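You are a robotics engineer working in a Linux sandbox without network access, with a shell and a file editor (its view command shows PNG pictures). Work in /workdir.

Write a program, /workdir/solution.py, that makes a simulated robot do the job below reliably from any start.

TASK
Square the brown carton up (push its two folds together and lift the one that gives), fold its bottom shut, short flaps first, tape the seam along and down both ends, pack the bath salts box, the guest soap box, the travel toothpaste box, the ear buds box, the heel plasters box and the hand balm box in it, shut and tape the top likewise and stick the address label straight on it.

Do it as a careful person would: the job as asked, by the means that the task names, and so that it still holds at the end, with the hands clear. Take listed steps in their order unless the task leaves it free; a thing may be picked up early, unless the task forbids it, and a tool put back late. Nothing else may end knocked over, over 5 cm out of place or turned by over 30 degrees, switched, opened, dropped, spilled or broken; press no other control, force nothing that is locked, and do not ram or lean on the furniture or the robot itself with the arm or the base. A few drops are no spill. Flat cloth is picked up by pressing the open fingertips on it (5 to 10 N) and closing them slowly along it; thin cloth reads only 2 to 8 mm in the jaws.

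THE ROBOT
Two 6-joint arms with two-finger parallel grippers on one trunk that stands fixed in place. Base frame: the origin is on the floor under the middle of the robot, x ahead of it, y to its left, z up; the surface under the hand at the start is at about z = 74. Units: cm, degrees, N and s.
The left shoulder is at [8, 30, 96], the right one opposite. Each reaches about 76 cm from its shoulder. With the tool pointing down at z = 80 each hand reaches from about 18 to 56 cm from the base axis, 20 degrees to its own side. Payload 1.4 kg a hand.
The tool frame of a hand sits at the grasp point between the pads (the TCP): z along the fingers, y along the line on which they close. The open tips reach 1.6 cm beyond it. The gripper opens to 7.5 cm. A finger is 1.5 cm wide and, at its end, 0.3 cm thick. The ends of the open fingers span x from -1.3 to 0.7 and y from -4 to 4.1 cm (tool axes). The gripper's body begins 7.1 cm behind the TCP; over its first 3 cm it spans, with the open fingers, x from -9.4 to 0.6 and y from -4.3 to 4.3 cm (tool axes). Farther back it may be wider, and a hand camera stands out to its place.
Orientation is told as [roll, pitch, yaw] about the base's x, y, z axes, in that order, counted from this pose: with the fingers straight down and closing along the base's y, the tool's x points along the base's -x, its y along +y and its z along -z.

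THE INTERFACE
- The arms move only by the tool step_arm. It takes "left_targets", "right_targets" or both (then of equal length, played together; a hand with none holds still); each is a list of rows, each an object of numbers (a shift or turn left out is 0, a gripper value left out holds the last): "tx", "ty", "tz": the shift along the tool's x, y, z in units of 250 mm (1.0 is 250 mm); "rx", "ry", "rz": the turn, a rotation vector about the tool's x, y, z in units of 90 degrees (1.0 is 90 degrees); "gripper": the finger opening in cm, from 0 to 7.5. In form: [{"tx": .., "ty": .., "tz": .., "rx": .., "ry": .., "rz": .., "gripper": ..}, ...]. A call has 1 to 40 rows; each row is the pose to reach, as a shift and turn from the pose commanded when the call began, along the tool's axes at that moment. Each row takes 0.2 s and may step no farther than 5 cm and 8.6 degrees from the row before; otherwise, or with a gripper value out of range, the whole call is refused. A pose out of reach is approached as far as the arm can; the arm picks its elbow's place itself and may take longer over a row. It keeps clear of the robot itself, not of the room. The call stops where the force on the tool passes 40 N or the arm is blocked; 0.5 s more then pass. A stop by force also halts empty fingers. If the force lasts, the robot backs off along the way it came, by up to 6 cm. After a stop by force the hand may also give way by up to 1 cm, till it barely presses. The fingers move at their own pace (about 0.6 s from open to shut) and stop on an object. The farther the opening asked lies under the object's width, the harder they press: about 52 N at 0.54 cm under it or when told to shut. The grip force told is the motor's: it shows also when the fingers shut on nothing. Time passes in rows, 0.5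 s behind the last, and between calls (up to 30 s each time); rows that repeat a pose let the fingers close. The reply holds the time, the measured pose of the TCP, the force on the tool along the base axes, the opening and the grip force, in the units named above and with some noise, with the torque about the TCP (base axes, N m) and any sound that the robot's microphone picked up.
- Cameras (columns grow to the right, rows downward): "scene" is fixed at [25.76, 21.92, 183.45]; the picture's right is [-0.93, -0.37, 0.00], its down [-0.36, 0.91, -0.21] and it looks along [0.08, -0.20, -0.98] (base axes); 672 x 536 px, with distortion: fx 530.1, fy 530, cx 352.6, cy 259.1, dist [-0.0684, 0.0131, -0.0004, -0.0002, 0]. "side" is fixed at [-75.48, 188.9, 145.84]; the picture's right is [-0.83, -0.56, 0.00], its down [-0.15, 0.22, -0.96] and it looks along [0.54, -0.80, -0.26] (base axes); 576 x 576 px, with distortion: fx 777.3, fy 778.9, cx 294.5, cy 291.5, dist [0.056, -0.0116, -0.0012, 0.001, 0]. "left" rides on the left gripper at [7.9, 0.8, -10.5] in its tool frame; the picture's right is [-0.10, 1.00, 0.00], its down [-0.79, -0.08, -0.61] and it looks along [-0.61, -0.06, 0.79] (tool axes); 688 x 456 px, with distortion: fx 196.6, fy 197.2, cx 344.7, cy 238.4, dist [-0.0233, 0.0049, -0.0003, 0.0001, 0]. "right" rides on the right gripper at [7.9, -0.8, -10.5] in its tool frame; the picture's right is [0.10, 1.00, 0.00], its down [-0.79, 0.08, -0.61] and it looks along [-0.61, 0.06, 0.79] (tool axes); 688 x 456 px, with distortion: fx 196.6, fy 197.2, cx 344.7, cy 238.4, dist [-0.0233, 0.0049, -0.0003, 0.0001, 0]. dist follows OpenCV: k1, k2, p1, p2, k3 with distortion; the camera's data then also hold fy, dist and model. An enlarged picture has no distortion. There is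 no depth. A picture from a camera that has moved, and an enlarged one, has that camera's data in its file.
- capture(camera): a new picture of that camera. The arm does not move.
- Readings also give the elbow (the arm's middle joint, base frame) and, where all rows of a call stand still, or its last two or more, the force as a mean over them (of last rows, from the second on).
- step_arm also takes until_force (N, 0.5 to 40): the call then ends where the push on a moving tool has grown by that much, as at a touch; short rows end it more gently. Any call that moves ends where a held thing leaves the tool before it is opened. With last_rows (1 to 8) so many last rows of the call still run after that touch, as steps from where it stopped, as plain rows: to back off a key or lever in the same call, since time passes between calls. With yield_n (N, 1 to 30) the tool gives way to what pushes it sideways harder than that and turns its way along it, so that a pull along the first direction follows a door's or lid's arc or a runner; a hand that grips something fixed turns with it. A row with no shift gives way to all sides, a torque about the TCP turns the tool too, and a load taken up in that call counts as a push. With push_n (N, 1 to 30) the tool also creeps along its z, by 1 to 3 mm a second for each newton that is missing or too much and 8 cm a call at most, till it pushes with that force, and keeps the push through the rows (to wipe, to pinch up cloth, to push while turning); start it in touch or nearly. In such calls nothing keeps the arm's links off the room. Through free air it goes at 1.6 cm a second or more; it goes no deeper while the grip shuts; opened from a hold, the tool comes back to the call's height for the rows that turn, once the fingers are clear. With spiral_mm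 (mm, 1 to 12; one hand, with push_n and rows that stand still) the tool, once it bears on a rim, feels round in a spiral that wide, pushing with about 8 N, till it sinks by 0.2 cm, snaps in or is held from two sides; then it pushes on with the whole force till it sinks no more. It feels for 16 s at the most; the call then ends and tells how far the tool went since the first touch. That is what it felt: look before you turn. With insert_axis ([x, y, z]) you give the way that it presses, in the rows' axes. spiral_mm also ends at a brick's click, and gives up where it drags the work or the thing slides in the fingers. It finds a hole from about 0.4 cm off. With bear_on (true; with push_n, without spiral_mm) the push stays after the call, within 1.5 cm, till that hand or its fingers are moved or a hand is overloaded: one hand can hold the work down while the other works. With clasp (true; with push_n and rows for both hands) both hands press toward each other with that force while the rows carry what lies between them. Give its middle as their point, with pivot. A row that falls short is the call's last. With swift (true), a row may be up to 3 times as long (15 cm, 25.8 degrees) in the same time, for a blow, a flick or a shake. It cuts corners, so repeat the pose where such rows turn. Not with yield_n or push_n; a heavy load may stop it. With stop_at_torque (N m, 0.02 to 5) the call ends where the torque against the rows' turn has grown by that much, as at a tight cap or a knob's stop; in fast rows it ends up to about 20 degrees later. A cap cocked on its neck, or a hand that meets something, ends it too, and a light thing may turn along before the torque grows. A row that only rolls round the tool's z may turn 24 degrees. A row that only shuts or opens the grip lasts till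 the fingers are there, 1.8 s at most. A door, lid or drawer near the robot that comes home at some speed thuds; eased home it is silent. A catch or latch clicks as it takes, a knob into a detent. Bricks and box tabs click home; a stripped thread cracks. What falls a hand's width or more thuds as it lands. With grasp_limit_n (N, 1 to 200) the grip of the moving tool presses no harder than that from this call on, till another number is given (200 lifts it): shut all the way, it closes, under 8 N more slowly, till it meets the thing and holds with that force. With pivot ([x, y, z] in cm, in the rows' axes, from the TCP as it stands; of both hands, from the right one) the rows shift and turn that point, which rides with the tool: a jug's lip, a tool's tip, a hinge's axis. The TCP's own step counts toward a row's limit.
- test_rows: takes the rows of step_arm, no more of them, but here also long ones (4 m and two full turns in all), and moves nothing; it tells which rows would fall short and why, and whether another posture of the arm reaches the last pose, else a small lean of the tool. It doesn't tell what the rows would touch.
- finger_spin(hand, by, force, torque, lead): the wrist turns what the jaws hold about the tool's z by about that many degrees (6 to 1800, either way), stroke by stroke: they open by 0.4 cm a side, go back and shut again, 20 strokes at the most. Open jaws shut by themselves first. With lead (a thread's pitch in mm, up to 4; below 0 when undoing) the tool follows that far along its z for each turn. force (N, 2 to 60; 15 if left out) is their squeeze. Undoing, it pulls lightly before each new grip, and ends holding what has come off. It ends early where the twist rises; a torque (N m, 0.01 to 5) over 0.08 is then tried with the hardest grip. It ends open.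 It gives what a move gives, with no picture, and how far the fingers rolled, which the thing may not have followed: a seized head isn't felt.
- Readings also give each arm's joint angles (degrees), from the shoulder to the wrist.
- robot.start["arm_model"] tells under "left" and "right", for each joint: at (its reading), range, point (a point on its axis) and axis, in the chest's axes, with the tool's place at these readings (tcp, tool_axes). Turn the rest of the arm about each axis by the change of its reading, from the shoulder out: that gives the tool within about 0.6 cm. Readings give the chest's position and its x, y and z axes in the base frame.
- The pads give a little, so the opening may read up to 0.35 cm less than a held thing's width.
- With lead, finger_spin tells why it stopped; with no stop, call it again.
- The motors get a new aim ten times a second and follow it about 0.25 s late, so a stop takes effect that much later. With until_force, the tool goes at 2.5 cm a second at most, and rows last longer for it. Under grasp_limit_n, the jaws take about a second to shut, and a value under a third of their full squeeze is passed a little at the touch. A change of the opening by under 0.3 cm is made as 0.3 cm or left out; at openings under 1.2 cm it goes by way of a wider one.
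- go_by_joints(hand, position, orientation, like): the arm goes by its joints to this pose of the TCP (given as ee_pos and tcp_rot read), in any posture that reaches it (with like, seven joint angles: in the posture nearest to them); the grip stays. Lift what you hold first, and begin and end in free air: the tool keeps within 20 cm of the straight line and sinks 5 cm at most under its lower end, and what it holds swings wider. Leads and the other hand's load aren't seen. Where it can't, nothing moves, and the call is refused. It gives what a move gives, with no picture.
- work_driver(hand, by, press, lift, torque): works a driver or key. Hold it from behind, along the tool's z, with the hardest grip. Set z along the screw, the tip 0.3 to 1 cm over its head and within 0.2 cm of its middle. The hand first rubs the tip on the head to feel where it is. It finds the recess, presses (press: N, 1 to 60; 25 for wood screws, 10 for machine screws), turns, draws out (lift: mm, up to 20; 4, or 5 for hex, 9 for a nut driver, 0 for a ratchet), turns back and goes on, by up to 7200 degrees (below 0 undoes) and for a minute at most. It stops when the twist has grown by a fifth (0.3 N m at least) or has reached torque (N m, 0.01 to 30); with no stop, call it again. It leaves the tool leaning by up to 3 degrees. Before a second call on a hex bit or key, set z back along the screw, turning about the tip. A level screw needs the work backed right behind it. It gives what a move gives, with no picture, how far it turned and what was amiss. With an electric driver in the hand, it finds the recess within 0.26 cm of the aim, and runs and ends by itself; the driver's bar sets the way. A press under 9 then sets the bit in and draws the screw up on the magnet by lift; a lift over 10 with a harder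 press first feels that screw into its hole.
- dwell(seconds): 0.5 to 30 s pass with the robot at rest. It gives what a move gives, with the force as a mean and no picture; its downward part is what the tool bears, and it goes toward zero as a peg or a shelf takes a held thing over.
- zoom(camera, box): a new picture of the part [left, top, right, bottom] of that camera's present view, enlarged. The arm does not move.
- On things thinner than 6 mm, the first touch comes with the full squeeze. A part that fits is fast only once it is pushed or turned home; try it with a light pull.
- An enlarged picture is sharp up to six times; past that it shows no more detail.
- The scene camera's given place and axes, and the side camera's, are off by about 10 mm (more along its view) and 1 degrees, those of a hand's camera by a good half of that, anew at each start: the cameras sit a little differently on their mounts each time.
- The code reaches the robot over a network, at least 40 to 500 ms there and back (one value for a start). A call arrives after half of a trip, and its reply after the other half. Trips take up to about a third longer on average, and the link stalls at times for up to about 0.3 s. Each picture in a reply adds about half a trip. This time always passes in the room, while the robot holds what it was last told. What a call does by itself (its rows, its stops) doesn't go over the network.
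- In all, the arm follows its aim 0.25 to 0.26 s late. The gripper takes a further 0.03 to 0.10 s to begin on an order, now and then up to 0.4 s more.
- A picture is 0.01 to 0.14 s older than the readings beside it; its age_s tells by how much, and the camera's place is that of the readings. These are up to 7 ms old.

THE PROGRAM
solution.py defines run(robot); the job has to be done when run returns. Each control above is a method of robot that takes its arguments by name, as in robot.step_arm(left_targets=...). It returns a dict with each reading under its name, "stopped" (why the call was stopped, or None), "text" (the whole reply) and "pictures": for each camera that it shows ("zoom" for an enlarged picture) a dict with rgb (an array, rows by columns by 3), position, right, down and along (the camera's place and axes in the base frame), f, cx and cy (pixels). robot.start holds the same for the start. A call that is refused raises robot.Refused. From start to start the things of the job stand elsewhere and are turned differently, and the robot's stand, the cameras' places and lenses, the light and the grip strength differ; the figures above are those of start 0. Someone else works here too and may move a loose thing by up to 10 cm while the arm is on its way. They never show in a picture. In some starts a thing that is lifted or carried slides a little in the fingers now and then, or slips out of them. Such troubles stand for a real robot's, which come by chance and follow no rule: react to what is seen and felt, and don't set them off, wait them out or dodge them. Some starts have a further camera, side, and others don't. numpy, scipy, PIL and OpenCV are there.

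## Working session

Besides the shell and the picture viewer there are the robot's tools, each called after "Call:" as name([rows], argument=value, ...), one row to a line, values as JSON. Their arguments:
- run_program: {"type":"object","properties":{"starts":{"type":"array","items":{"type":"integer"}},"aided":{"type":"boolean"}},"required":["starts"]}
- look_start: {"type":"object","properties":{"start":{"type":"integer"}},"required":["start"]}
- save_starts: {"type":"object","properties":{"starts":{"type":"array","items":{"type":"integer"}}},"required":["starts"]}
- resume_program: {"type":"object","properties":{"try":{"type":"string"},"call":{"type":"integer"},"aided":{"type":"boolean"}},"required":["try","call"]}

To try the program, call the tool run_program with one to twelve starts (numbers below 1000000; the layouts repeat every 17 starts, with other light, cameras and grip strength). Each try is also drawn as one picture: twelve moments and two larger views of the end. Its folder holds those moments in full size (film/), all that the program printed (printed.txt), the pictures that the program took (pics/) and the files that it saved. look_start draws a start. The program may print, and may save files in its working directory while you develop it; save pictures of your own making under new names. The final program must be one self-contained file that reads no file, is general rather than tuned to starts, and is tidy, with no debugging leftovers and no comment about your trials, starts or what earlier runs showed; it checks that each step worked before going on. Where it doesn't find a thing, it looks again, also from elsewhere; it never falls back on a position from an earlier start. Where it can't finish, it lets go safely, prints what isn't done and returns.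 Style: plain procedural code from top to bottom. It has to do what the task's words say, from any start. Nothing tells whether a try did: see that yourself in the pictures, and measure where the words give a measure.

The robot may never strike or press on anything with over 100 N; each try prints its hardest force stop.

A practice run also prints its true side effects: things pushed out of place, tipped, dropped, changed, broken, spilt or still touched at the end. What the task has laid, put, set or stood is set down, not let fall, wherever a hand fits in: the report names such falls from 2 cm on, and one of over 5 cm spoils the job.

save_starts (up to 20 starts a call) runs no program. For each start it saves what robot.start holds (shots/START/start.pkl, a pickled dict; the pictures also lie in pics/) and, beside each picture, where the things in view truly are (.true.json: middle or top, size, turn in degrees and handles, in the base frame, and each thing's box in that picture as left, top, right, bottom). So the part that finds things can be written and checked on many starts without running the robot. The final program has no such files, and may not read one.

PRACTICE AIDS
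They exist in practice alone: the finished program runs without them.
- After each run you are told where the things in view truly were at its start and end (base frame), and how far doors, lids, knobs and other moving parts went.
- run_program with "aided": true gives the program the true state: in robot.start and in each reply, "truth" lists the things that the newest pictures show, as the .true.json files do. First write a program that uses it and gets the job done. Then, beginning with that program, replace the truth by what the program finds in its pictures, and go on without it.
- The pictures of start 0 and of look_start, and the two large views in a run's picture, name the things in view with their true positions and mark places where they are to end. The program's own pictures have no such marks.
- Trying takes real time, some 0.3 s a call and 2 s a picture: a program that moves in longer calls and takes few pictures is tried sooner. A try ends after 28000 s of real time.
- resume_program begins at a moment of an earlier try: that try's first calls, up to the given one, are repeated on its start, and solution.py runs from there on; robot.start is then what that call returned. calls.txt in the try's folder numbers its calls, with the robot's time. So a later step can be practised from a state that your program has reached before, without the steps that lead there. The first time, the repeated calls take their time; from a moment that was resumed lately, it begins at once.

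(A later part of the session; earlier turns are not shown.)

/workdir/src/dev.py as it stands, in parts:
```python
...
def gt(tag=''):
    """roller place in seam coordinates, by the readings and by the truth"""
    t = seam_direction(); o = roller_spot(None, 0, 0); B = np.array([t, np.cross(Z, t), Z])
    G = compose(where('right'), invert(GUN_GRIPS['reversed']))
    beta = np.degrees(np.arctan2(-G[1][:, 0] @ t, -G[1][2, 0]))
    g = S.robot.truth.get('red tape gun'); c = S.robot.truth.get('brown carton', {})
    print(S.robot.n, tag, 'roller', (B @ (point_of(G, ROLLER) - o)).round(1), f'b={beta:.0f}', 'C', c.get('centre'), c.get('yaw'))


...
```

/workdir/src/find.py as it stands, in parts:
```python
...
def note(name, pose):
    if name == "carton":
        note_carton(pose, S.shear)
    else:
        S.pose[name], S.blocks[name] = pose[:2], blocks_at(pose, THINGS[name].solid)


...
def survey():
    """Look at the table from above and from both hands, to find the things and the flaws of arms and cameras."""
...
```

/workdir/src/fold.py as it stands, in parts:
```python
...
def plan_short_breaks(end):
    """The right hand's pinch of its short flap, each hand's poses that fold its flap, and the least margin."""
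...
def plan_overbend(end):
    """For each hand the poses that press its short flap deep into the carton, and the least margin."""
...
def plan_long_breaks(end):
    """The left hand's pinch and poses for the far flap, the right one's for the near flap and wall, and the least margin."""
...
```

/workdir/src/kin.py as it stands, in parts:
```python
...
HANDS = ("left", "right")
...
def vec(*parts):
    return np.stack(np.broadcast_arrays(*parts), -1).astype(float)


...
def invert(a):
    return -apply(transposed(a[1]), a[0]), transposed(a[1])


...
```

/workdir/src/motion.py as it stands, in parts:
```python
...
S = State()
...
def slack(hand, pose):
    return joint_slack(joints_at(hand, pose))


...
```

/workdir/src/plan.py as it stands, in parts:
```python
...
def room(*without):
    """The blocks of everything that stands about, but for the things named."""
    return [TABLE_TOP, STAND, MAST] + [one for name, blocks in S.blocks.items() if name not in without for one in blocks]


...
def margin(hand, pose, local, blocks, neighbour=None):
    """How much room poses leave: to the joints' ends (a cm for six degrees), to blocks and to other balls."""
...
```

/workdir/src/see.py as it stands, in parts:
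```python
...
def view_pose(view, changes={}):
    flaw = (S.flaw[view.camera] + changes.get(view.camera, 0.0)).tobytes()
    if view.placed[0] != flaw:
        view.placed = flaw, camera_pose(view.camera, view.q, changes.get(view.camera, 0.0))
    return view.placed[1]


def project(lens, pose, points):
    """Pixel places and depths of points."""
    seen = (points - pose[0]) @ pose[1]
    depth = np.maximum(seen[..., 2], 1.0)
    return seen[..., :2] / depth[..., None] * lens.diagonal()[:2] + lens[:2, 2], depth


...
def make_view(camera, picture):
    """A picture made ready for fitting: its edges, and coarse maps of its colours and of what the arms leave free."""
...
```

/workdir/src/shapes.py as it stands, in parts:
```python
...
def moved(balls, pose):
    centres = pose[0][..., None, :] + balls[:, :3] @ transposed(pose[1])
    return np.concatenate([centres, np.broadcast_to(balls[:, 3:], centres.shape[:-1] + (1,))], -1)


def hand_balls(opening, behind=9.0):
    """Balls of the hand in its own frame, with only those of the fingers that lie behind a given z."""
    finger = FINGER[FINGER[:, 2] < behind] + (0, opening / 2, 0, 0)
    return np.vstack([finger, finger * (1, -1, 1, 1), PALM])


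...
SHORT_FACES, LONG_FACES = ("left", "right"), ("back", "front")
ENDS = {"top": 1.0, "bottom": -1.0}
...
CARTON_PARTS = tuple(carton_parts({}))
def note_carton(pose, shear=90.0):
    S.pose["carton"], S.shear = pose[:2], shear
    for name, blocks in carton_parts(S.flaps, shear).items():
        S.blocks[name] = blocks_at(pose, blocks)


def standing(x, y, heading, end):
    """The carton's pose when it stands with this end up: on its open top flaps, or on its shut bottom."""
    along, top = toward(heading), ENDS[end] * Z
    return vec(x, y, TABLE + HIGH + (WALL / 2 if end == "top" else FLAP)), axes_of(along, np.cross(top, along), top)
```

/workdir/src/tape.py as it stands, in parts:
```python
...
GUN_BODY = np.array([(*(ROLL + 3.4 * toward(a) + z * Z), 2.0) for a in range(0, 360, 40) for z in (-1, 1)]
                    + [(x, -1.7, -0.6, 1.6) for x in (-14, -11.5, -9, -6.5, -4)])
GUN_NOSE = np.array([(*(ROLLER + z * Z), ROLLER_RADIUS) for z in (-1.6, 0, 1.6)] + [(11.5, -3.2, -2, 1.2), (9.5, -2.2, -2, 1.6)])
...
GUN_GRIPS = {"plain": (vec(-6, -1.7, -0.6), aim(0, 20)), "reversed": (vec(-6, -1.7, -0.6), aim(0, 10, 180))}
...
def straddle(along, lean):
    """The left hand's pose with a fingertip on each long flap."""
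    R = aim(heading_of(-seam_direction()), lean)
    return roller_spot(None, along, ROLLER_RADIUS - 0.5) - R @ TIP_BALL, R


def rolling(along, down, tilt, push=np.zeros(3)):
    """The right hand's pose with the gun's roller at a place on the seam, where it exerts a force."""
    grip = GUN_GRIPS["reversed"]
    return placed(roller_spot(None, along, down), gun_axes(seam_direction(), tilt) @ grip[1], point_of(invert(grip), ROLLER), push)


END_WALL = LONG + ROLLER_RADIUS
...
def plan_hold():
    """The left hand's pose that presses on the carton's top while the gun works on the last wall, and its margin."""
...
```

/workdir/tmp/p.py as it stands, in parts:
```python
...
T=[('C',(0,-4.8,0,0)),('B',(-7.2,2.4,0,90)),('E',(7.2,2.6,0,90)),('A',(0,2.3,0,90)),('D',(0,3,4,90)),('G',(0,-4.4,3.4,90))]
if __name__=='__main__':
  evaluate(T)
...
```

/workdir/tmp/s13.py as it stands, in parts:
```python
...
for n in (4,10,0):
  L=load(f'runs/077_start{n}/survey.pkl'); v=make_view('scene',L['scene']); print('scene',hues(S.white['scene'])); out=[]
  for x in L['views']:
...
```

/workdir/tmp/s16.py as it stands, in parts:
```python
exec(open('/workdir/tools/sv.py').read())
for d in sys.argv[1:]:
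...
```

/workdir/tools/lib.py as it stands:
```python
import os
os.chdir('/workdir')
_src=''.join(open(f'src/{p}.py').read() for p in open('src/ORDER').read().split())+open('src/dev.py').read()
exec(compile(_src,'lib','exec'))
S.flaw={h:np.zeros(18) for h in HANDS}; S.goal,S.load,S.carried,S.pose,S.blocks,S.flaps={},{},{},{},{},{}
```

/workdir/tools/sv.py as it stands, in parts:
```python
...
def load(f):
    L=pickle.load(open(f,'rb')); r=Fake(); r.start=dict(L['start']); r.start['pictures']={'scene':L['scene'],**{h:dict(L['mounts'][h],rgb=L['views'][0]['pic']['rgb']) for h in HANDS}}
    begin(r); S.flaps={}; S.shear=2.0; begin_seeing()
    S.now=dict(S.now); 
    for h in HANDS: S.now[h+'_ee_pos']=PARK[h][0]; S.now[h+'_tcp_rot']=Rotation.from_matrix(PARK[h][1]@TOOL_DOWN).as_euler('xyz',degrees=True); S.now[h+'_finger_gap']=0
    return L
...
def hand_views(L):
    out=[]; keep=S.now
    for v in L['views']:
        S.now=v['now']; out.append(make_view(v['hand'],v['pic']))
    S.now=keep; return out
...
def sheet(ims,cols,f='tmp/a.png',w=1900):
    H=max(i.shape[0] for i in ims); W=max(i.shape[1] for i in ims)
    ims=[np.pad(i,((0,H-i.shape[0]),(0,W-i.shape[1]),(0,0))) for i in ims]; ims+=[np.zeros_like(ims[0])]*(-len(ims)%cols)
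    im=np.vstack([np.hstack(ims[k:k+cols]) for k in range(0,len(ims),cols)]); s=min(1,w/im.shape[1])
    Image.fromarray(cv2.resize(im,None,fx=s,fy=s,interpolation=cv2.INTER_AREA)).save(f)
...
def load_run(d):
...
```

```bash
cd /workdir && for r in 024 025 026 027 028 029 030; do echo "-- $r"; grep -h " B \| T " runs/${r}_*/printed.txt | cut -c1-150 | head -8; done; for r in 036 037 038 039; do echo "-- $r"; cut -c1-170 runs/${r}_*/printed.txt | head -12; done; grep -n "def tip_over" -A28 old/src1/dev.py exp/*.py | cut -d- -f3- | head -50
```

```text
-- 024
30 B before O=[50.8 -9.3 81.9] e1=[ 0.03 -1.   -0.01] e3=[1.   0.03 0.  ] err=0.3 bbf=0 lbf=-0 ltf=1 lw=87 rbf=-0 rtf=-0 rw=87
38 B clasped O=[50.9 -9.5 81.9] e1=[ 0.02 -1.   -0.  ] e3=[ 1.    0.02 -0.  ] err=0.1 bw=90 lbf=-0 ltf=1 lw=90 rbf=-0 rtf=-0 rw=90
43 B turned O=[43.7 -3.7 81.6] e1=[ 0.17 -0.98 -0.08] e3=[ 0.98  0.17 -0.03] err=2.2 btf=0 bw=109 ltf=1 lw=71 rbf=-0 rtf=-0 rw=71
46 B down O=[43.7 -2.2 80.7] e1=[ 0.17 -0.98 -0.14] e3=[ 0.98  0.18 -0.08] err=3.9 btf=0 bw=125 ltf=1 lw=55 rbf=-0 rtf=-0 rw=55
49 B free O=[43.5  2.9 79.4] e1=[ 0.22 -0.94 -0.25] e3=[ 0.97  0.24 -0.08] err=4.2 btf=0 bw=134 ftf=1 lbf=-0 ltf=1 lw=46 rbf=-0
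-- 025
30 B before O=[50.8 -9.4 81.9] e1=[ 0.03 -1.   -0.01] e3=[ 1.    0.03 -0.  ] err=0.3 bbf=0 bw=93 lbf=-0 ltf=1 lw=87 rbf=-0 rtf=-0 rw=87
38 B clasped O=[50.9 -9.5 81.9] e1=[ 0.03 -1.   -0.  ] e3=[ 1.    0.03 -0.  ] err=0.1 bbf=0 bw=90 lbf=-0 ltf=1 lw=90 rbf=-0 rtf=-0 rw=90
41 B 0 O=[50.7 -9.2 83. ] e1=[ 0. -1. -0.] e3=[ 1.    0.   -0.04] err=0.1 bw=90 lbf=-0 ltf=1 lw=90 rbf=-0 rtf=-0 rw=90
44 B 15 O=[48.9 -8.7 81.9] e1=[ 0.01 -1.   -0.  ] e3=[1.   0.01 0.  ] err=0.1 bw=91 lbf=-0 ltf=1 lw=89 rbf=-0 rtf=-0 rw=89
45 B 30 O=[48.9 -8.4 81.9] e1=[ 0.02 -1.   -0.  ] e3=[1.   0.02 0.  ] err=0.1 bw=91 lbf=-0 ltf=1 lw=89 rbf=-0 rtf=-0 rw=89
48 B 45 O=[48.6 -7.5 81.9] e1=[-0.01 -1.    0.  ] e3=[ 1.   -0.01  0.  ] err=0.1 bbf=0 bw=90 lbf=-0 lw=90 rbf=-0 rtf=-0 rw=90
49 B 60 O=[48.6 -7.9 81.9] e1=[-0.01 -1.   -0.02] e3=[ 1.   -0.01  0.  ] err=0.4 bbf=0 btf=0 bw=93 lbf=-0 lw=87 rbf=-0 rw=87
50 B 75 O=[48.6 -7.9 81.9] e1=[-0.01 -1.   -0.02] e3=[ 1.   -0.01  0.  ] err=0.4 bbf=0 btf=0 bw=93 lbf=-0 lw=87 rbf=-0 rw=87
-- 026
30 B before O=[50.8 -9.4 81.9] e1=[ 0.03 -1.   -0.01] e3=[ 1.    0.03 -0.  ] err=0.3 bbf=0 bw=93 lbf=-0 ltf=1 lw=87 rbf=-0 rtf=-0 rw=87
-- 027
-- 028
32 B before O=[50.8 -9.4 81.7] e1=[ 0.03 -1.   -0.03] e3=[ 1.    0.03 -0.  ] err=0.2 bbf=0 btf=0 bw=93 fbf=0 lbf=-0 ltf=1 lw=87
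38 B at O=[ 50.8 -11.1  81.6] e1=[ 0.04 -0.99 -0.1 ] e3=[ 1.    0.04 -0.  ] err=1.4 bbf=0 btf=0 bw=105 fbf=0 lbf=0 lw=75 rbf=-0 rw=75
43 B pinched O=[ 50.9 -11.1  82.8] e1=[ 0.02 -1.   -0.06] e3=[ 1.    0.03 -0.04] err=2.8 bbf=-18 btf=0 bw=121 fbf=0 lbf=0 lw=59 rbf=-0 rw=59
44 B 0 O=[ 50.3 -10.7  83. ] e1=[ 0.02 -1.   -0.07] e3=[ 0.99  0.03 -0.1 ] err=2.7 bbf=-16 btf=0 bw=120 fbf=0 lbf=0 lw=60 rbf=-0 rw=60
45 B 1 O=[49.8 -9.3 84.5] e1=[ 0.05 -1.   -0.04] e3=[ 0.98  0.06 -0.21] err=2.6 bbf=-10 bw=113 fbf=0 lbf=0 lw=67 rbf=-0 rw=67
46 B 2 O=[49.6 -9.5 86.1] e1=[ 0.05 -1.    0.  ] e3=[ 0.94  0.05 -0.33] err=1.7 bbf=-5 bw=105 fbf=0 lbf=0 lw=75 rbf=-0 rw=75
47 B 3 O=[49.8 -8.7 88.1] e1=[ 0.09 -0.99  0.04] e3=[ 0.91  0.07 -0.41] err=1.7 bbf=-5 bw=105 fbf=0 lbf=0 lw=75 rbf=-0 rw=75
48 B 4 O=[49.6 -7.7 89.3] e1=[ 0.18 -0.98  0.08] e3=[ 0.82  0.11 -0.56] err=1.6 bbf=-5 bw=105 fbf=0 lbf=0 lw=75 rbf=-0 rw=75
-- 029
61 B down O=[49.5 -4.9 87.9] e1=[ 0.63 -0.76  0.14] e3=[ 0.08 -0.12 -0.99] err=1.0 bbf=3 btf=1 bw=100 fbf=0 lbf=0 lw=80 rbf=-0
-- 030
-- 036
== checkpoint end at call 82 t=190.3
== checkpoint end at call 82 t=189.1
-- 037
53 C start O=[47.3 -7.9 86.6] hd=-66 e3=[ 0.  0. -1.] th=70 err=0.1 bb=1
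left 1.9 (hd 4 lean 30 q [ 59. -19. -40.])
right 3.5 (hd 4 lean 24 q [63.  4. 10.])
58 pinched bbf=1 bw=110 lw=70 rw=70 [39.7, -8.3, 86.7] -66.0 90
59 carried bbf=1 bw=83 lbf=1 lw=97 rw=97 [37.9, -6.9, 86.7] -56.0 90
59 l tip=[38.2 7.7 96. ] lag=[0.1 0.1 0.3] F=[ 4. -4. 0.] gap=0.26
59 r tip=[ 50.7 -10.7 95.9] lag=[0.3 0.1 0.3] F=[-4. -1. -1.] gap=0.26
63 C placed O=[43.8 -1.9 86.6] hd=-55 e3=[ 0.  0. -1.] th=96 err=0.0 bb=1 lb=1
== checkpoint placed at call 63 t=96.8
fold ('left', 'right') 0.3 (hd -50 lean 72 q [-25.  25.  18.]) (hd -51 lean 12 q [53.  5. 22.]) (hd 87 lean 72 q [ 58. -72. -49.]) (hd 83 lean 24 q [ 59. -21. -50.])
68 0 bbf=1 bw=86 lbf=1 lw=94 rw=94 [37.6, -6.5, 86.6] -55.0 90
69 30 bbf=1 lbf=12 ltf=1 lw=93 rbf=15 rw=93 [37.9, -6.6, 86.6] -57.0 90
-- 038
break left 2.0 (hd -42 lean 60 q [-1. 11.  9.]) (hd -42 lean 60 q [-17.   7.   6.]) (hd 97 lean 60 q [ 73. -60.  70.])
69 15 push 3.0 lag -0.0 slid 0.1 bbf=1 lbf=12 lw=97 rw=97 [38.2, -5.4, 86.9] -62.0 90
70 30 push 2.9 lag -0.4 slid 0.2 lbf=1 lw=114 rw=114 [40.9, -4.7, 86.6] -77.0 90
71 45 push 2.3 lag -0.3 slid 0.1 lbf=1 lw=124 rw=124 [41.3, -5.9, 86.6] -81.0 90
72 60 push 2.0 lag 0.3 slid -0.2 lw=131 rw=131 [42.0, -6.9, 86.6] -83.0 90
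73 75 push 2.5 lag 0.2 slid -0.2 lw=133 rw=133 [41.4, -7.6, 86.6] -90.0 90
74 90 push 2.7 lag 0.0 slid -0.4 lbf=-1 lw=133 rw=133 [41.2, -7.9, 86.6] -91.0 90
79 C broken O=[45.  -1.  87.6] hd=-82 e3=[-0.03  0.08 -1.  ] th=89 err=0.1 lb=-1
break right 2.0 (hd 69 lean 60 q [ 30. -55.  15.]) (hd 69 lean 60 q [  6. -48.  32.]) (hd -72 lean 84 q [-54.  71. -56.])
85 15 push 3.0 lag -0.1 slid 0.1 ltf=1 lw=85 rbf=9 rw=85 [38.5, -1.9, 86.6] -80.0 90
86 30 push 2.8 lag -0.9 slid 0.1 ltf=1 lw=67 rbf=1 rw=67 [41.9, -1.0, 86.6] -62.0 90
87 45 push 2.0 lag -0.5 slid 0.1 ltf=1 lw=67 rbf=1 rw=67 [42.2, -1.3, 86.6] -60.0 90
-- 039
break ('left', 'right') 1.8 (hd 35 lean 30 q [ 74. -27. -76.]) (hd 35 lean 30 q [ 72. -28. -78.]) (hd 35 lean 24 q [ 62.  -5. -10.]) (hd 35 lean 24 q [50. -2. -3.])
68 pinched bbf=1 bw=90 lw=90 rw=90 [37.5, -5.9, 86.6] -57.0 90
71 15 push 3.0 lag -0.1 slid 0.2 bbf=1 bw=90 lbf=11 lw=90 rw=90 [37.5, -5.9, 86.7] -57.0 90
72 30 push 2.8 lag 1.1 slid -0.2 bbf=1 bw=90 lbf=11 lw=90 rw=90 [37.6, -6.3, 86.7] -56.0 90
73 30 push 4.4 lag 0.7 slid -0.1 bbf=1 bw=90 lbf=14 lw=90 rbf=1 rw=90 [37.6, -6.3, 86.7] -56.0 90
74 45 push 5.5 lag 0.3 slid -0.1 bbf=1 bw=90 lbf=36 lw=90 rbf=1 rw=90 [37.7, -6.3, 86.7] -57.0 90
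75 60 push 6.0 lag -0.1 slid -0.1 bbf=1 bw=90 lbf=60 lw=90 rbf=1 rw=90 [37.7, -6.3, 86.7] -57.0 90
76 75 push 5.9 lag -0.7 slid -0.2 bbf=1 bw=90 lbf=85 lw=90 rw=90 [37.6, -6.3, 86.7] -57.0 90
77 90 push 4.8 lag -0.6 slid -0.4 bbf=1 bw=90 lbf=101 lw=90 rw=90 [37.6, -6.3, 86.7] -57.0 90
80 back bbf=1 bw=90 lbf=51 lw=90 rw=90 [37.7, -6.3, 86.7] -57.0 90
82 again bbf=1 bw=90 lbf=-2 lw=90 rw=90 [37.7, -6.3, 86.7] -57.0 90
85 15 push 3.0 lag 0.4 slid 0.0 bbf=1 bw=90 lw=90 rbf=9 rw=90 [37.7, -6.1, 86.8] -57.0 90
old/src1/dev.py:329:def tip_over(b):
    a=box_truth(tag='before')
    sc,opt=best(itertools.product(['left'],(-5,-2,0,2,5),range(-50,51,10),(0,1),(15,)),tip_score(a,b)); print(sc,opt)
    path,L=tip_plan(a,b,*opt,n=9)
    p,R=path[0]; back=a[1]@L[1]@Z
    swing_to('left',(p-12*back+6*Z,R)); fingers('left',7.5)
    move([(p-7*back,R),(p,R)]); box_truth(tag='at')
    move([(p+1.5*Z,R)],grip={'left':0},hold=5); box_truth(tag='pinched')
    move(path[2:],step=1.5,swing=4); box_truth(tag='up')
    P=compose(b,L)
    move([(P[0]-1.5*Z,P[1])],step=0.5,hold=2); box_truth(tag='down'); show()
    fingers('left',3); p,R=where('left'); move([(p+7*Z,R)]); fingers('left',0); box_truth(tag='free')

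def up(hand, dz, *more):
    p, R = aimed(hand)[:2]; move(**{hand: [(p + dz * Z, R)]})
def yaw_carton(C, D, end='bottom'):
    def sc(along, psi, flip):
        L = pinch_local('back', end, along, 2.0, psi, flip)
        for P in (C, D): yield slack('left', compose(P, L)) / 10
        yield clearance(moved(PALM, L), carton_blocks((np.zeros(3), np.eye(3)), {})) * 2
    s, o = best(itertools.product((-5, -2, 0, 2, 5), range(-50, 51, 10), (0, 1)), sc); L = pinch_local('back', end, o[0], 2.0, *o[1:])
    p, R = compose(C, L); swing_to('left', (p + 6 * Z, R)); fingers('left', 4); move([(p, R)]); fingers('left', 0, 5)
    move([compose((between(C, D, t)[0] + 0.3 * Z, between(C, D, t)[1]), L) for t in (0.3, 0.6, 1)], step=1, swing=4, hold=1)
    fingers('left', 3); up('left', 6); fingers('left', 0)
def break_long(C, end, flaps, top=80):
    Rl = fold_plan(C, 'left', 'back', end, (0, 40, top), 0, flaps)
    Rr = fold_plan(C, 'right', 'front', end, (0, 40, top), 0, flaps, lambda a: body_balls('left', flap_push(C, 'back', end, a, Rl(a)), 0))
    def P(h, a, F):
        face, R = ('back', Rl(a)) if h == 'left' else ('front', Rr(a))
```

```bash
cd /workdir && cat > tmp/t1.py <<'E'
exec(open('/workdir/tools/sv.py').read())
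def get(n):
    if os.path.exists(f'runs/078_start{n}'): sc,H,T=load_run(f'runs/078_start{n}')
    else:
        L=load(f'runs/077_start{n}/survey.pkl'); sc=[make_view('scene',L['scene'])]; H=hand_views(L); T=L['truth']
    S.flaw,P=pickle.load(open(f'tmp/cal_{n}.pkl','rb'))
    for k,p in P.items(): note(k,p)
    return sc,H,T
if __name__=='__main__':
  ims=[]
  for n in range(17):
    sc,H,T=get(n); v=sc[0]
    P=vec(*np.meshgrid(np.arange(115,0,-0.4),np.arange(90,-90,-0.4),indexing='ij'),74)
    px,_=project(v.lens,view_pose(v),P)
    im=np.clip(cv2.remap(v.rgb,px.astype(np.float32),None,cv2.INTER_LINEAR),0,255).astype(np.uint8)
    for y in range(-80,81,20): cv2.line(im,(int((90-y)/0.4),0),(int((90-y)/0.4),8),(255,0,0),1)
    for x in range(20,101,20): cv2.line(im,(0,int((115-x)/0.4)),(8,int((115-x)/0.4)),(255,0,0),1)
    cv2.putText(im,str(n),(15,25),0,0.7,(255,0,0),2)
    ims.append(im)
  sheet(ims,4)
E
python3 tmp/t1.py
```

```text
(no output)
```

View /workdir/tmp/a.png

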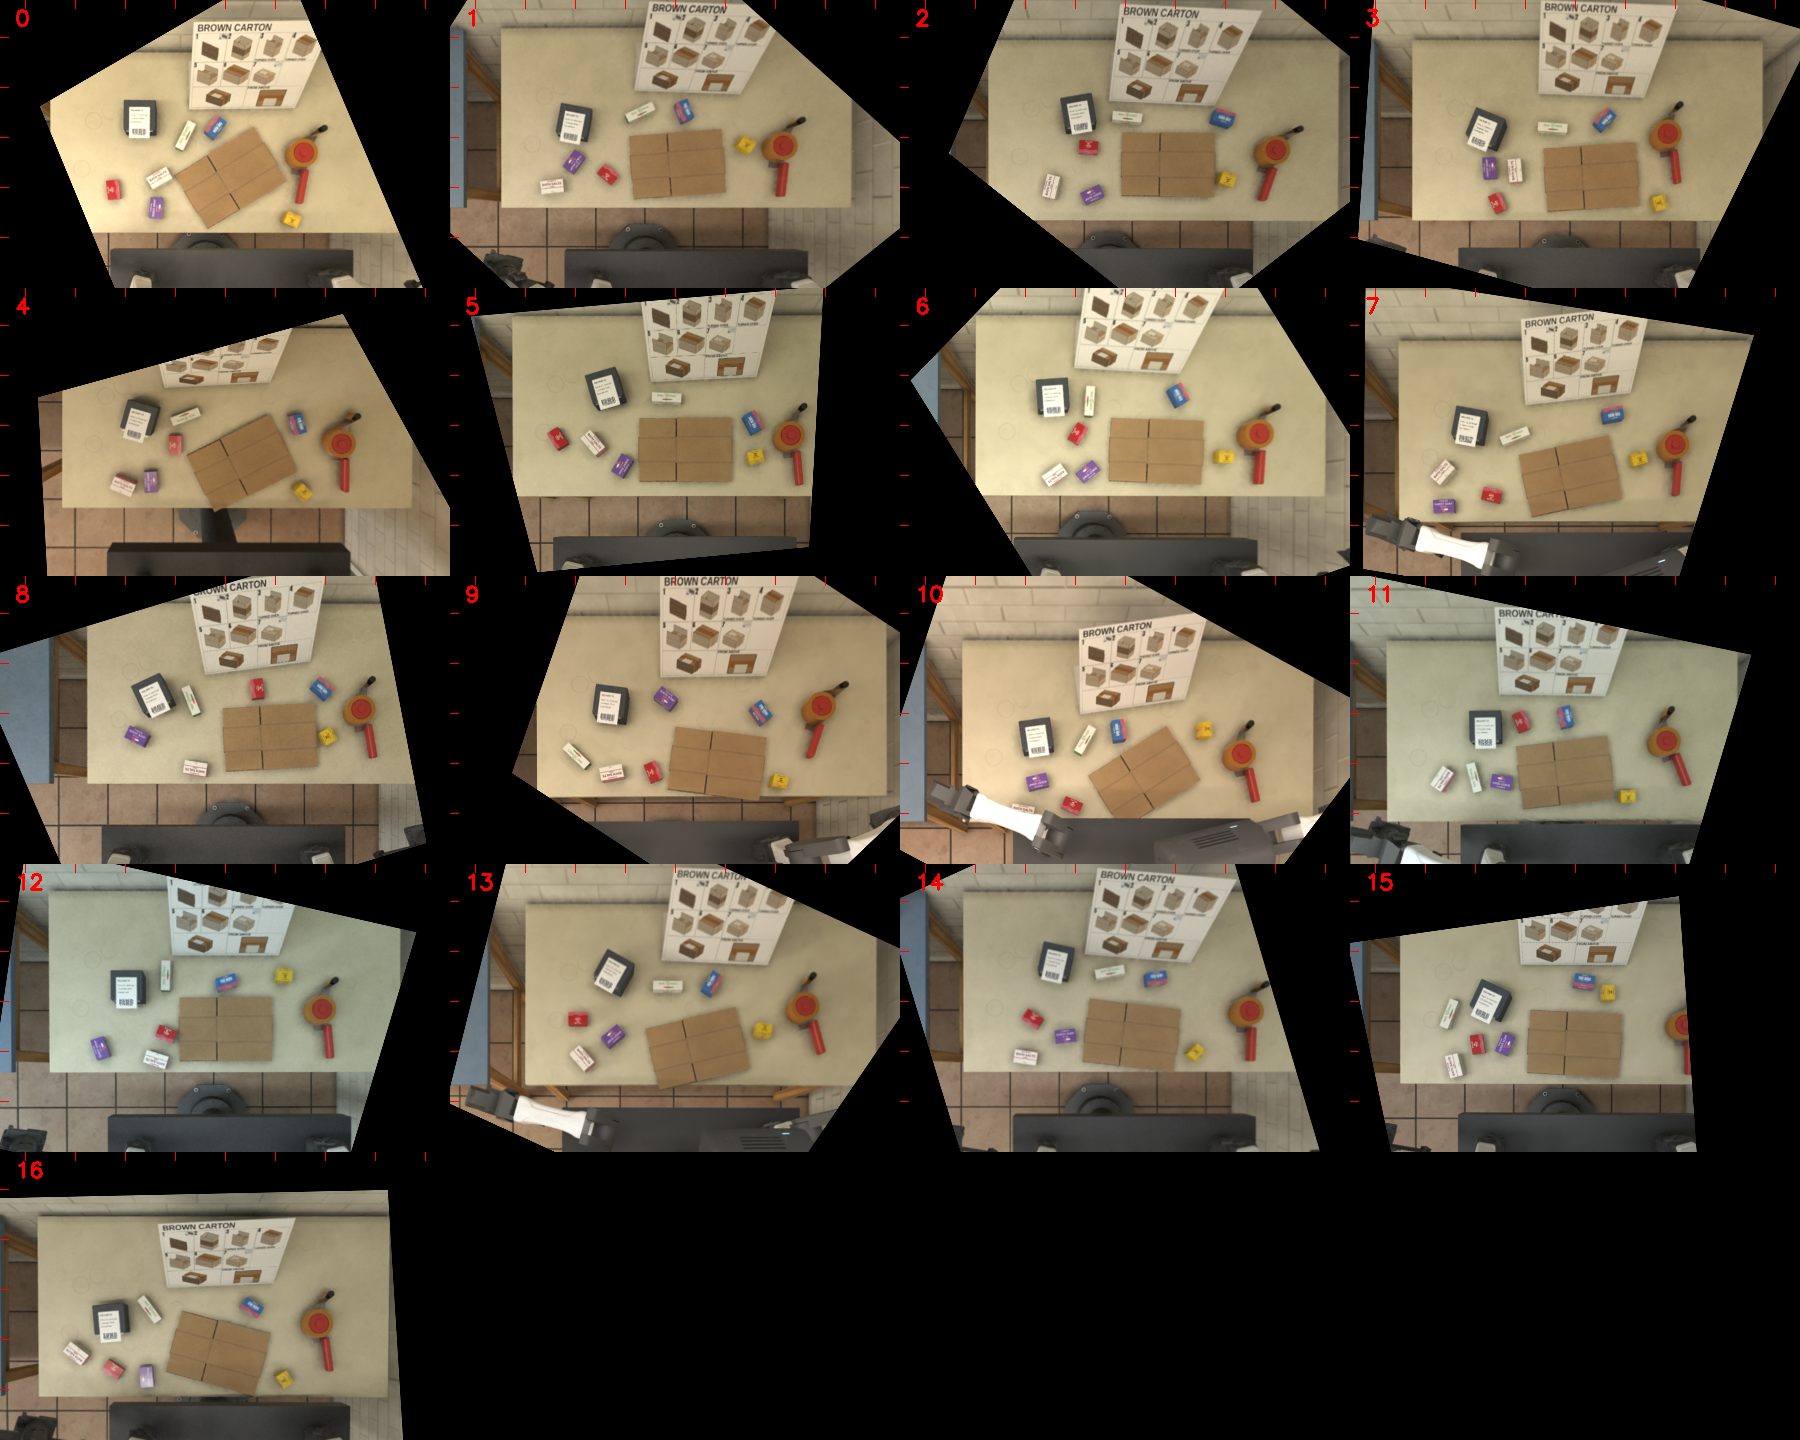

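```bash
cd /workdir && cat > tmp/t2.py <<'E'
exec(open('/workdir/tools/sv.py').read())
GUN_GRIPS['reversed']=(vec(-6.5,-1.7,-1.5),GUN_GRIPS['reversed'][1])
def setup(n):
    S.flaw={h:np.zeros(18) for h in HANDS}; S.blocks={}; S.pose={}
    if n is not None:
        _,P=pickle.load(open(f'tmp/cal_{n}.pkl','rb'))
        for k in ('leaflet','label'): note(k,P[k])
def put(x,y,h,end,short=0,long=0):
    S.flaps={(f,end):short for f in SHORT_FACES}; S.flaps.update({(f,end):long for f in LONG_FACES})
    if end=='top': S.flaps.update({(f,'bottom'):90 for f in SHORT_FACES+LONG_FACES})
    note_carton(standing(x,y,h,end))
def gun_margin():
    local=np.vstack([hand_balls(2.2), moved(np.vstack([GUN_BODY, GUN_NOSE]), invert(GUN_GRIPS["reversed"]))])
    st=[(-END_WALL-2,6,10),(-END_WALL,-1,10),(0,0,10),(9.5,0,30),(END_WALL+1,-1,60),(END_WALL,7,55),(END_WALL,7,30),(END_WALL+3,5,27)]
    P=[rolling(*s) for s in st]; P=np.array([p[0] for p in P]),np.array([p[1] for p in P])
    m=margin('right',P,local,room(*CARTON_PARTS)); return m.min(),m.argmin()
if __name__=='__main__':
  for n in (16,10):
    setup(n); out=[]
    for x,y,h in itertools.product(range(41,51,2),range(-16,3,3),range(-50,-9,5)):
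        r=[]
        for end in ENDS:
            put(x,y,h,end,90,90); m,k=gun_margin()
            r.append(min(m,slack('left',straddle(6,50))/6))
        out.append((min(r),x,y,h))
    print(n,[(round(float(a),1),*b) for a,*b in sorted(out)[::-1][:28]])
  setup(None)
  for end in ENDS: put(49,-7,-24,end,90,90); print(gun_margin(),slack('left',straddle(6,50))/6, plan_hold()[0]); put(49,-7,-24,end,90,0); t=time.time(); print(plan_long_breaks(end)[-1],time.time()-t)
E
python3 tmp/t2.py
```

```text
16 [(3.4, 49, -4, -50), (3.4, 49, -7, -50), (3.4, 49, -10, -50), (3.4, 49, -13, -50), (3.4, 49, -16, -50), (3.4, 49, -1, -50), (3.2, 49, -7, -45), (3.2, 49, -10, -45), (3.2, 49, -13, -45), (2.9, 49, -4, -45), (2.9, 49, -16, -45), (2.8, 49, -1, -45), (2.8, 47, -7, -50), (2.8, 47, -10, -50), (2.8, 47, -13, -50), (2.8, 47, -16, -50), (2.7, 49, 2, -45), (2.6, 47, -4, -50), (2.5, 49, 2, -50), (2.4, 47, -1, -50), (2.0, 49, -7, -40), (2.0, 49, -10, -40), (2.0, 49, -13, -40), (2.0, 49, -16, -40), (1.9, 47, 2, -50), (1.8, 49, -4, -40), (1.7, 49, -1, -40), (1.6, 49, 2, -40)]
10 [(3.4, 49, -4, -50), (3.4, 49, -7, -50), (3.4, 49, -10, -50), (3.4, 49, -13, -50), (3.4, 49, -16, -50), (3.4, 49, -1, -50), (3.2, 49, -4, -45), (3.2, 49, -7, -45), (3.2, 49, -10, -45), (3.2, 49, -13, -45), (2.9, 49, -16, -45), (2.8, 49, -1, -45), (2.8, 47, -7, -50), (2.8, 47, -10, -50), (2.8, 47, -13, -50), (2.8, 47, -16, -50), (2.7, 49, 2, -45), (2.6, 47, -4, -50), (2.5, 49, 2, -50), (2.4, 47, -1, -50), (2.0, 49, 2, -40), (2.0, 49, -1, -40), (2.0, 49, -4, -40), (2.0, 49, -7, -40), (2.0, 49, -10, -40), (2.0, 49, -13, -40), (2.0, 49, -16, -40), (1.9, 47, 2, -50)]
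(0.8558979766003032, 5) 10.834412790864507 4.009237001058367
2.03774744670679 0.09032607078552246
(3.672168869302979, 5) 11.778156700097583 3.3320233695433847
2.1576588867916806 0.08957338333129883
```

```bash
cd /workdir && cat > tmp/t3.py <<'E'
exec(open('/workdir/tmp/t2.py').read().split("if __name__")[0])
n=None if sys.argv[1]=='N' else int(sys.argv[1])
setup(n)
for end in ENDS:
    out=[]
    for x,y,h in itertools.product(range(43,54,2),range(-16,3,3),range(-55,-14,5)):
        put(x,y,h,end,90,90); r=[gun_margin()[0]]
        if r[0]<0.5: continue
        r.append(plan_hold()[0]); put(x,y,h,end,90,0); r.append(plan_long_breaks(end)[-1])
        out.append((min(r),x,y,h,*r))
    print(n,end,' '.join(f"({x},{y},{h}:{a:.1f}/{b:.1f}/{c:.1f})" for _,x,y,h,a,b,c in sorted(out)[::-1][:16]))
E
export OMP_NUM_THREADS=1 OPENBLAS_NUM_THREADS=1; python3 tmp/t3.py N > tmp/o1.txt & python3 tmp/t3.py 16; wait; cat tmp/o1.txt
```

```text
16 top (51,-16,-35:1.7/1.5/2.5) (53,-16,-30:1.3/1.8/2.4) (49,-10,-35:1.2/1.6/2.4) (49,-13,-35:1.2/1.7/2.5) (49,-16,-35:1.2/2.7/2.3) (51,-16,-30:1.1/2.5/2.5) (49,-7,-35:1.0/1.0/2.1) (47,-16,-40:0.9/1.2/2.3) (49,-13,-30:0.9/3.0/2.5) (47,-1,-30:0.9/2.0/2.3) (47,-4,-25:0.9/4.4/2.5) (47,-4,-30:0.9/3.6/2.5) (47,-4,-35:0.9/1.3/2.3) (47,-7,-25:0.9/3.9/2.0) (47,-7,-30:0.9/3.6/2.0) (47,-7,-35:0.9/2.1/2.1)
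16 bottom (45,-13,-30:2.5/3.6/2.4) (45,-16,-35:2.8/2.7/2.4) (51,-13,-30:3.2/2.5/2.4) (47,-16,-35:2.9/2.7/2.4) (49,-10,-25:2.8/3.3/2.4) (49,-13,-30:3.0/3.0/2.4) (47,-13,-30:2.9/3.0/2.4) (47,2,-15:2.9/4.7/2.3) (47,2,-20:2.7/3.6/2.3) (45,-4,-15:2.4/4.7/2.2) (49,-7,-25:2.6/3.3/2.2) (49,-16,-30:2.2/2.5/2.4) (49,-16,-35:3.1/2.1/2.4) (51,-13,-25:2.1/2.7/2.4) (49,-13,-25:2.1/3.3/2.4) (49,-4,-25:2.5/3.3/2.0)
None top (53,2,-20:2.5/3.6/2.3) (53,-4,-25:2.6/3.0/2.2) (53,-7,-25:2.1/3.3/2.5) (53,-4,-20:2.0/3.6/2.4) (53,-1,-20:2.5/3.6/2.0) (53,-1,-25:2.8/2.2/2.0) (53,-10,-30:2.2/2.0/2.0) (51,-7,-30:1.9/2.2/2.5) (51,-10,-30:1.9/2.9/2.0) (53,2,-25:2.8/1.8/2.3) (51,-4,-30:1.9/1.8/2.0) (53,-13,-30:1.7/2.5/2.4) (53,-1,-15:1.7/3.9/2.0) (53,-10,-25:1.6/3.2/2.0) (51,-13,-30:1.6/3.0/2.5) (53,-7,-20:1.6/3.6/2.5)
None bottom (45,-13,-30:2.5/3.6/2.4) (45,-16,-35:2.8/2.7/2.4) (51,-13,-30:3.2/2.5/2.4) (47,-16,-35:2.9/2.7/2.4) (49,-10,-25:2.9/3.3/2.4) (49,-13,-30:3.0/3.0/2.4) (47,-13,-30:2.9/3.0/2.4) (51,-10,-25:3.1/3.3/2.3) (51,-10,-30:4.2/2.5/2.3) (47,2,-15:3.3/4.7/2.3) (47,2,-20:2.7/3.6/2.3) (49,2,-20:3.2/3.5/2.3) (51,-13,-25:2.3/2.7/2.4) (51,-10,-20:2.2/3.6/2.3) (45,-4,-15:2.4/4.7/2.2) (49,-7,-25:3.9/3.3/2.2)
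```

```bash
cd /workdir && cat > tmp/t4.py <<'E'
exec(open('/workdir/tmp/t2.py').read().split("if __name__")[0])
setup(16); end=sys.argv[1]
out=[]; t=time.time()
C=list(itertools.product((47,49,51),(-7,-10,-13),(-25,-30,-35)))+[(44,-2,-55),(43,-15,-65),(46,-5,-55),(46,-8,-45),(44,-5,-65)]
for x,y,h in C:
    put(x,y,h,end,0,0); a=plan_short_breaks(end)[-1]; put(x,y,h,end,45,0); b=plan_overbend(end)[-1]
    out.append(f"({x},{y},{h}:{a:.1f}/{b:.1f})")
print(end,' '.join(out),(time.time()-t)/len(C))
E
export OMP_NUM_THREADS=1 OPENBLAS_NUM_THREADS=1; python3 tmp/t4.py top > tmp/o1.txt & python3 tmp/t4.py bottom; wait; cat tmp/o1.txt; for r in 040 041 042 043 044 045 046; do echo "-- $r"; cut -c1-170 runs/${r}_*/printed.txt | grep -v "push\|tip=" | head -9; done
```

```text
bottom (47,-7,-25:1.8/0.2) (47,-7,-30:-0.1/-0.1) (47,-7,-35:-5.2/0.5) (47,-10,-25:1.8/0.2) (47,-10,-30:0.4/-0.1) (47,-10,-35:-5.3/0.5) (47,-13,-25:1.8/0.4) (47,-13,-30:0.7/0.4) (47,-13,-35:-5.4/0.5) (49,-7,-25:1.2/0.2) (49,-7,-30:-0.7/-0.1) (49,-7,-35:-6.5/0.5) (49,-10,-25:1.4/0.2) (49,-10,-30:-0.7/-0.1) (49,-10,-35:-7.3/0.5) (49,-13,-25:1.2/0.2) (49,-13,-30:-0.8/0.4) (49,-13,-35:-7.3/0.5) (51,-7,-25:-0.0/0.2) (51,-7,-30:-5.8/-0.6) (51,-7,-35:-7.9/0.6) (51,-10,-25:0.3/0.2) (51,-10,-30:-5.8/0.1) (51,-10,-35:-7.6/0.6) (51,-13,-25:-0.8/0.2) (51,-13,-30:-5.9/0.1) (51,-13,-35:-7.3/0.6) (44,-2,-55:2.0/-0.1) (43,-15,-65:0.1/0.6) (46,-5,-55:1.3/0.6) (46,-8,-45:-6.6/0.6) (44,-5,-65:1.8/0.6) 1.8706563860177994
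top (47,-7,-25:1.8/-0.2) (47,-7,-30:2.3/-0.1) (47,-7,-35:1.8/0.6) (47,-10,-25:2.0/-0.2) (47,-10,-30:2.2/-0.1) (47,-10,-35:1.4/0.6) (47,-13,-25:2.5/-0.2) (47,-13,-30:2.2/-0.1) (47,-13,-35:1.2/0.6) (49,-7,-25:1.8/0.2) (49,-7,-30:1.8/-0.1) (49,-7,-35:1.1/0.5) (49,-10,-25:1.8/-0.2) (49,-10,-30:1.8/-0.1) (49,-10,-35:0.6/0.5) (49,-13,-25:1.8/-0.2) (49,-13,-30:1.8/-0.1) (49,-13,-35:-0.5/0.5) (51,-7,-25:1.8/0.2) (51,-7,-30:1.0/-0.1) (51,-7,-35:-0.1/0.5) (51,-10,-25:1.8/0.2) (51,-10,-30:0.9/-0.1) (51,-10,-35:-1.5/0.5) (51,-13,-25:1.8/-0.1) (51,-13,-30:0.8/0.4) (51,-13,-35:-6.4/0.5) (44,-2,-55:2.7/-0.4) (43,-15,-65:2.3/0.6) (46,-5,-55:2.1/-0.4) (46,-8,-45:1.2/0.6) (44,-5,-65:1.9/0.6) 2.0087558329105377
-- 040
break back 1.7 (hd -97 lean 60 q [66. 60. 79.]) (hd -97 lean 60 q [38. 58. 68.]) (hd 34 lean 74 q [-51.   4.   2.])
Traceback (most recent call last):
  File "solution.py", line 1020, in run
    main()
    ~~~~^^
  File "solution.py", line 1011, in main
    break_long_flap(h,'bottom'); true_carton(tag='broken')
    ~~~~~~~~~~~~~~~^^^^^^^^^^^^
  File "solution.py", line 808, in break_long_flap
-- 041
break back 1.8 (hd -99 lean 72 q [77. 74. 88.]) (hd -97 lean 60 q [38. 58. 68.]) (hd 34 lean 56 q [-11.   3.   3.])
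127 down bbf=15 btf=-2 bw=93 fbf=2 ftf=2 lbf=94 rbf=90 [34.0, -7.8, 86.6] -55.0 90
133 C broken O=[41.5 -3.7 86.6] hd=-57 e3=[ 0. -0. -1.] th=87 err=0.1 bb=8 fb=1 lb=94 rb=90
break front 2.0 (hd 33 lean 50 q [16.  5.  5.]) (hd 33 lean 50 q [4. 3. 4.]) (hd -84 lean 84 q [-43.  69.   5.])
144 down bbf=8 btf=5 bw=93 fbf=2 lbf=94 lw=87 rbf=90 [38.5, -5.3, 86.5] -56.0 90
150 C broken O=[45.  -1.1 86.6] hd=-57 e3=[ 0.  0. -1.] th=88 err=0.0 bb=8 bt=1 fb=2 lb=94 rb=90
== checkpoint end at call 150 t=262.8
-- 042
break long 1.8 (hd -56 lean 48 q [26. 24. 21.]) (hd -56 lean 48 q [12. 18. 15.]) (hd 34 lean 45 q [25.  2.  3.]) (hd 34 lean 45 q [13.  2.  3.]) (hd 34 lean 75 q [-53.   
130 down bbf=5 bw=93 fbf=6 ftf=-20 lbf=94 lw=87 rbf=90 [40.5, -3.8, 86.3] -55.0 89
134 back bbf=4 bw=93 fbf=1 ftf=-6 lbf=94 lw=87 rbf=90 [39.6, -4.7, 86.7] -56.0 90
146 down bbf=90 bw=91 fbf=1 lbf=94 lw=89 rbf=90 rw=89 [37.7, -5.9, 86.6] -56.0 90
152 C broken O=[44.1 -1.7 86.6] hd=-56 e3=[ 0. -0. -1.] th=89 err=0.1 bb=53 fb=1 ft=-6 lb=94 rb=90
== checkpoint end at call 152 t=265.0
-- 043
break long 1.8 (hd -56 lean 48 q [26. 24. 21.]) (hd -56 lean 48 q [12. 18. 15.]) (hd 92 lean 29 q [ 67. -28.  75.]) (hd 92 lean 29 q [ 60. -28.  77.]) (hd 34 lean 75 q [-
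130 down bbf=2 bw=93 fbf=90 lbf=94 lw=87 rbf=90 rw=87 [37.9, -5.6, 86.6] -56.0 90
134 back bbf=2 bw=93 fbf=53 lbf=94 lw=87 rbf=90 rw=87 [37.9, -5.6, 86.6] -56.0 90
152 down bbf=71 bw=92 fbf=58 ftf=2 lbf=94 lw=88 rbf=90 [37.5, -6.0, 86.6] -56.0 90
158 C broken O=[42.2 -2.7 86.6] hd=-57 e3=[-0. -0. -1.] th=87 err=0.0 bb=37 fb=53 ft=2 lb=94 rb=90
{'name': 'red tape gun', 'centre': [47.8, -45.0, 76.9], 'size': [30.7, 12.5, 5.8], 'yaw': 70.0, 'tilt': 0, 'foot_top_z': [74.0, 79.8], 'handles': [[46.2, -54.3, 76.9]]}
{'name': 'red tape gun', 'centre': [47.8, -44.9, 86.7], 'size': [30.7, 12.5, 5.8], 'yaw': 69.0, 'tilt': 1, 'foot_top_z': [83.6, 89.8], 'handles': [[46.1, -54.3, 86.6]]} 2
== checkpoint gun at call 178 t=328.3
181 half bbf=58 bw=93 fbf=65 lbf=94 lw=87 rbf=90 [35.6, -6.5, 86.6] -57.0 90
-- 044
188 C start O=[42.3 -2.5 86.6] hd=-57 e3=[ 0. -0. -1.] th=87 err=0.0 bb=77 fb=86 ft=2 lb=94 rb=90
191 C held O=[42.3 -2.5 86.6] hd=-57 e3=[ 0. -0. -1.] th=87 err=0.0 bb=84 fb=90 ft=2 lb=94 rb=90
193 near roller [-15.4   0.1  -4. ] b=10 F [-3. -7. -2.] 2.18 gun err [ 0.   0.9 -0.5] C [35.7, -6.5, 86.6] -57.0 bbf=84 bw=93 fbf=90
== checkpoint near at call 193 t=350.4
194 touch roller [-12.7   0.2  -4.2] b=10 F [-2. -5. -3.] 2.18 gun err [-0.   0.9 -0.5] C [35.7, -6.5, 86.6] -57.0 bbf=84 bw=93 fbf=90
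  [call 195 heard: rip]
195 press roller [-12.3   0.2  -4.2] b=10 F [-5. -3. -4.] 2.18 gun err [-0.3  0.9 -0.4] C [35.6, -6.5, 86.6] -57.0 bbf=84 bw=93 fbf=90
  [call 198 heard: rip]
198 up roller [-12.2   0.5  -0.9] b=9 F [-5. -4. -4.] 2.18 gun err [-0.2  0.9 -0.5] C [35.6, -6.5, 86.6] -57.0 bbf=84 bw=93 fbf=90
-- 045
194 touch roller [-12.8   0.2  -4.2] b=10 F [-3. -6. -2.] 2.18 gun err [ 0.1 -0.1  0. ] C [35.7, -6.5, 86.6] -57.0 bbf=84 bw=93 fbf=90
195 press roller [-12.5   0.2  -4.2] b=10 F [-6. -5. -3.] 2.18 gun err [-0.1  0.   0.1] C [35.6, -6.5, 86.6] -57.0 bbf=84 bw=93 fbf=90
196 up roller [-12.1  -1.   -0.3] b=10 F [-2. -0. -7.] 2.18 gun err [-0.1  0.1  0. ] C [35.6, -6.5, 86.6] -57.0 bbf=84 bw=93 fbf=90
197 above roller [-13.   -1.6   3.9] b=11 F [ 1.  1. -9.] 2.18 gun err [0.4 0.  0.1] C [35.6, -6.5, 86.6] -57.0 bbf=84 bw=93 fbf=90
198 over roller [-6.1  0.3  1.2] b=6 F [-1. -3. -2.] 2.18 gun err [ 0.1 -0.   0.1] C [35.6, -6.5, 86.6] -57.0 bbf=84 bw=93 fbf=90
  [call 200 heard: rip]
200 down roller [-5.9  0.3 -0.3] b=5 F [-1. -1.  4.] 2.18 gun err [0.1 0.  0.3] C [35.6, -6.5, 86.6] -57.0 bbf=90 bw=93 fbf=90
  [call 201 heard: rip]
201 -5 roller [-2.   0.1 -0.3] b=6 F [-2. -3.  3.] 2.18 gun err [0.2 0.  0.2] C [35.6, -6.5, 86.6] -57.0 bbf=90 bw=93 fbf=90
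-- 046
116 C start O=[44.2 -2.  86.6] hd=-56 e3=[ 0.  0. -1.] th=88 err=0.0 bb=1 lb=94 rb=90
126 C dragged O=[47.5 -4.  86.6] hd=-32 e3=[ 0.  0. -1.] th=87 err=0.0 lb=94 rb=90
break long 2.0 (hd -32 lean 42 q [32.  2.  1.]) (hd -32 lean 42 q [24. -4. -6.]) (hd -15 lean 65 q [11. 49. 70.]) (hd -15 lean 65 q [ 3. 51. 73.]) (hd 58 lean 60 q [ -8. 
144 back bbf=2 bw=90 fbf=53 lbf=94 lw=90 rbf=90 rw=90 [44.2, -10.1, 86.6] -32.0 90
158 C broken O=[47.4 -4.6 86.6] hd=-32 e3=[-0. -0. -1.] th=87 err=0.0 bb=33 fb=53 ft=2 lb=94 rb=90
164 C held O=[47.4 -4.5 86.6] hd=-32 e3=[-0.  0. -1.] th=87 err=0.1 bb=90 fb=90 ft=2 lb=94 lt=1 rb=90
== checkpoint gun at call 181 t=323.9
  [call 184 heard: rip]
184 press roller [-12.2   0.3  -4.8] b=9 F [-10.  -2.  -2.] 2.18 gun err [-0.3  0.1 -0.2] C [43.1, -10.8, 86.6] -32.0 bbf=90 bw=93 fbf=90
```

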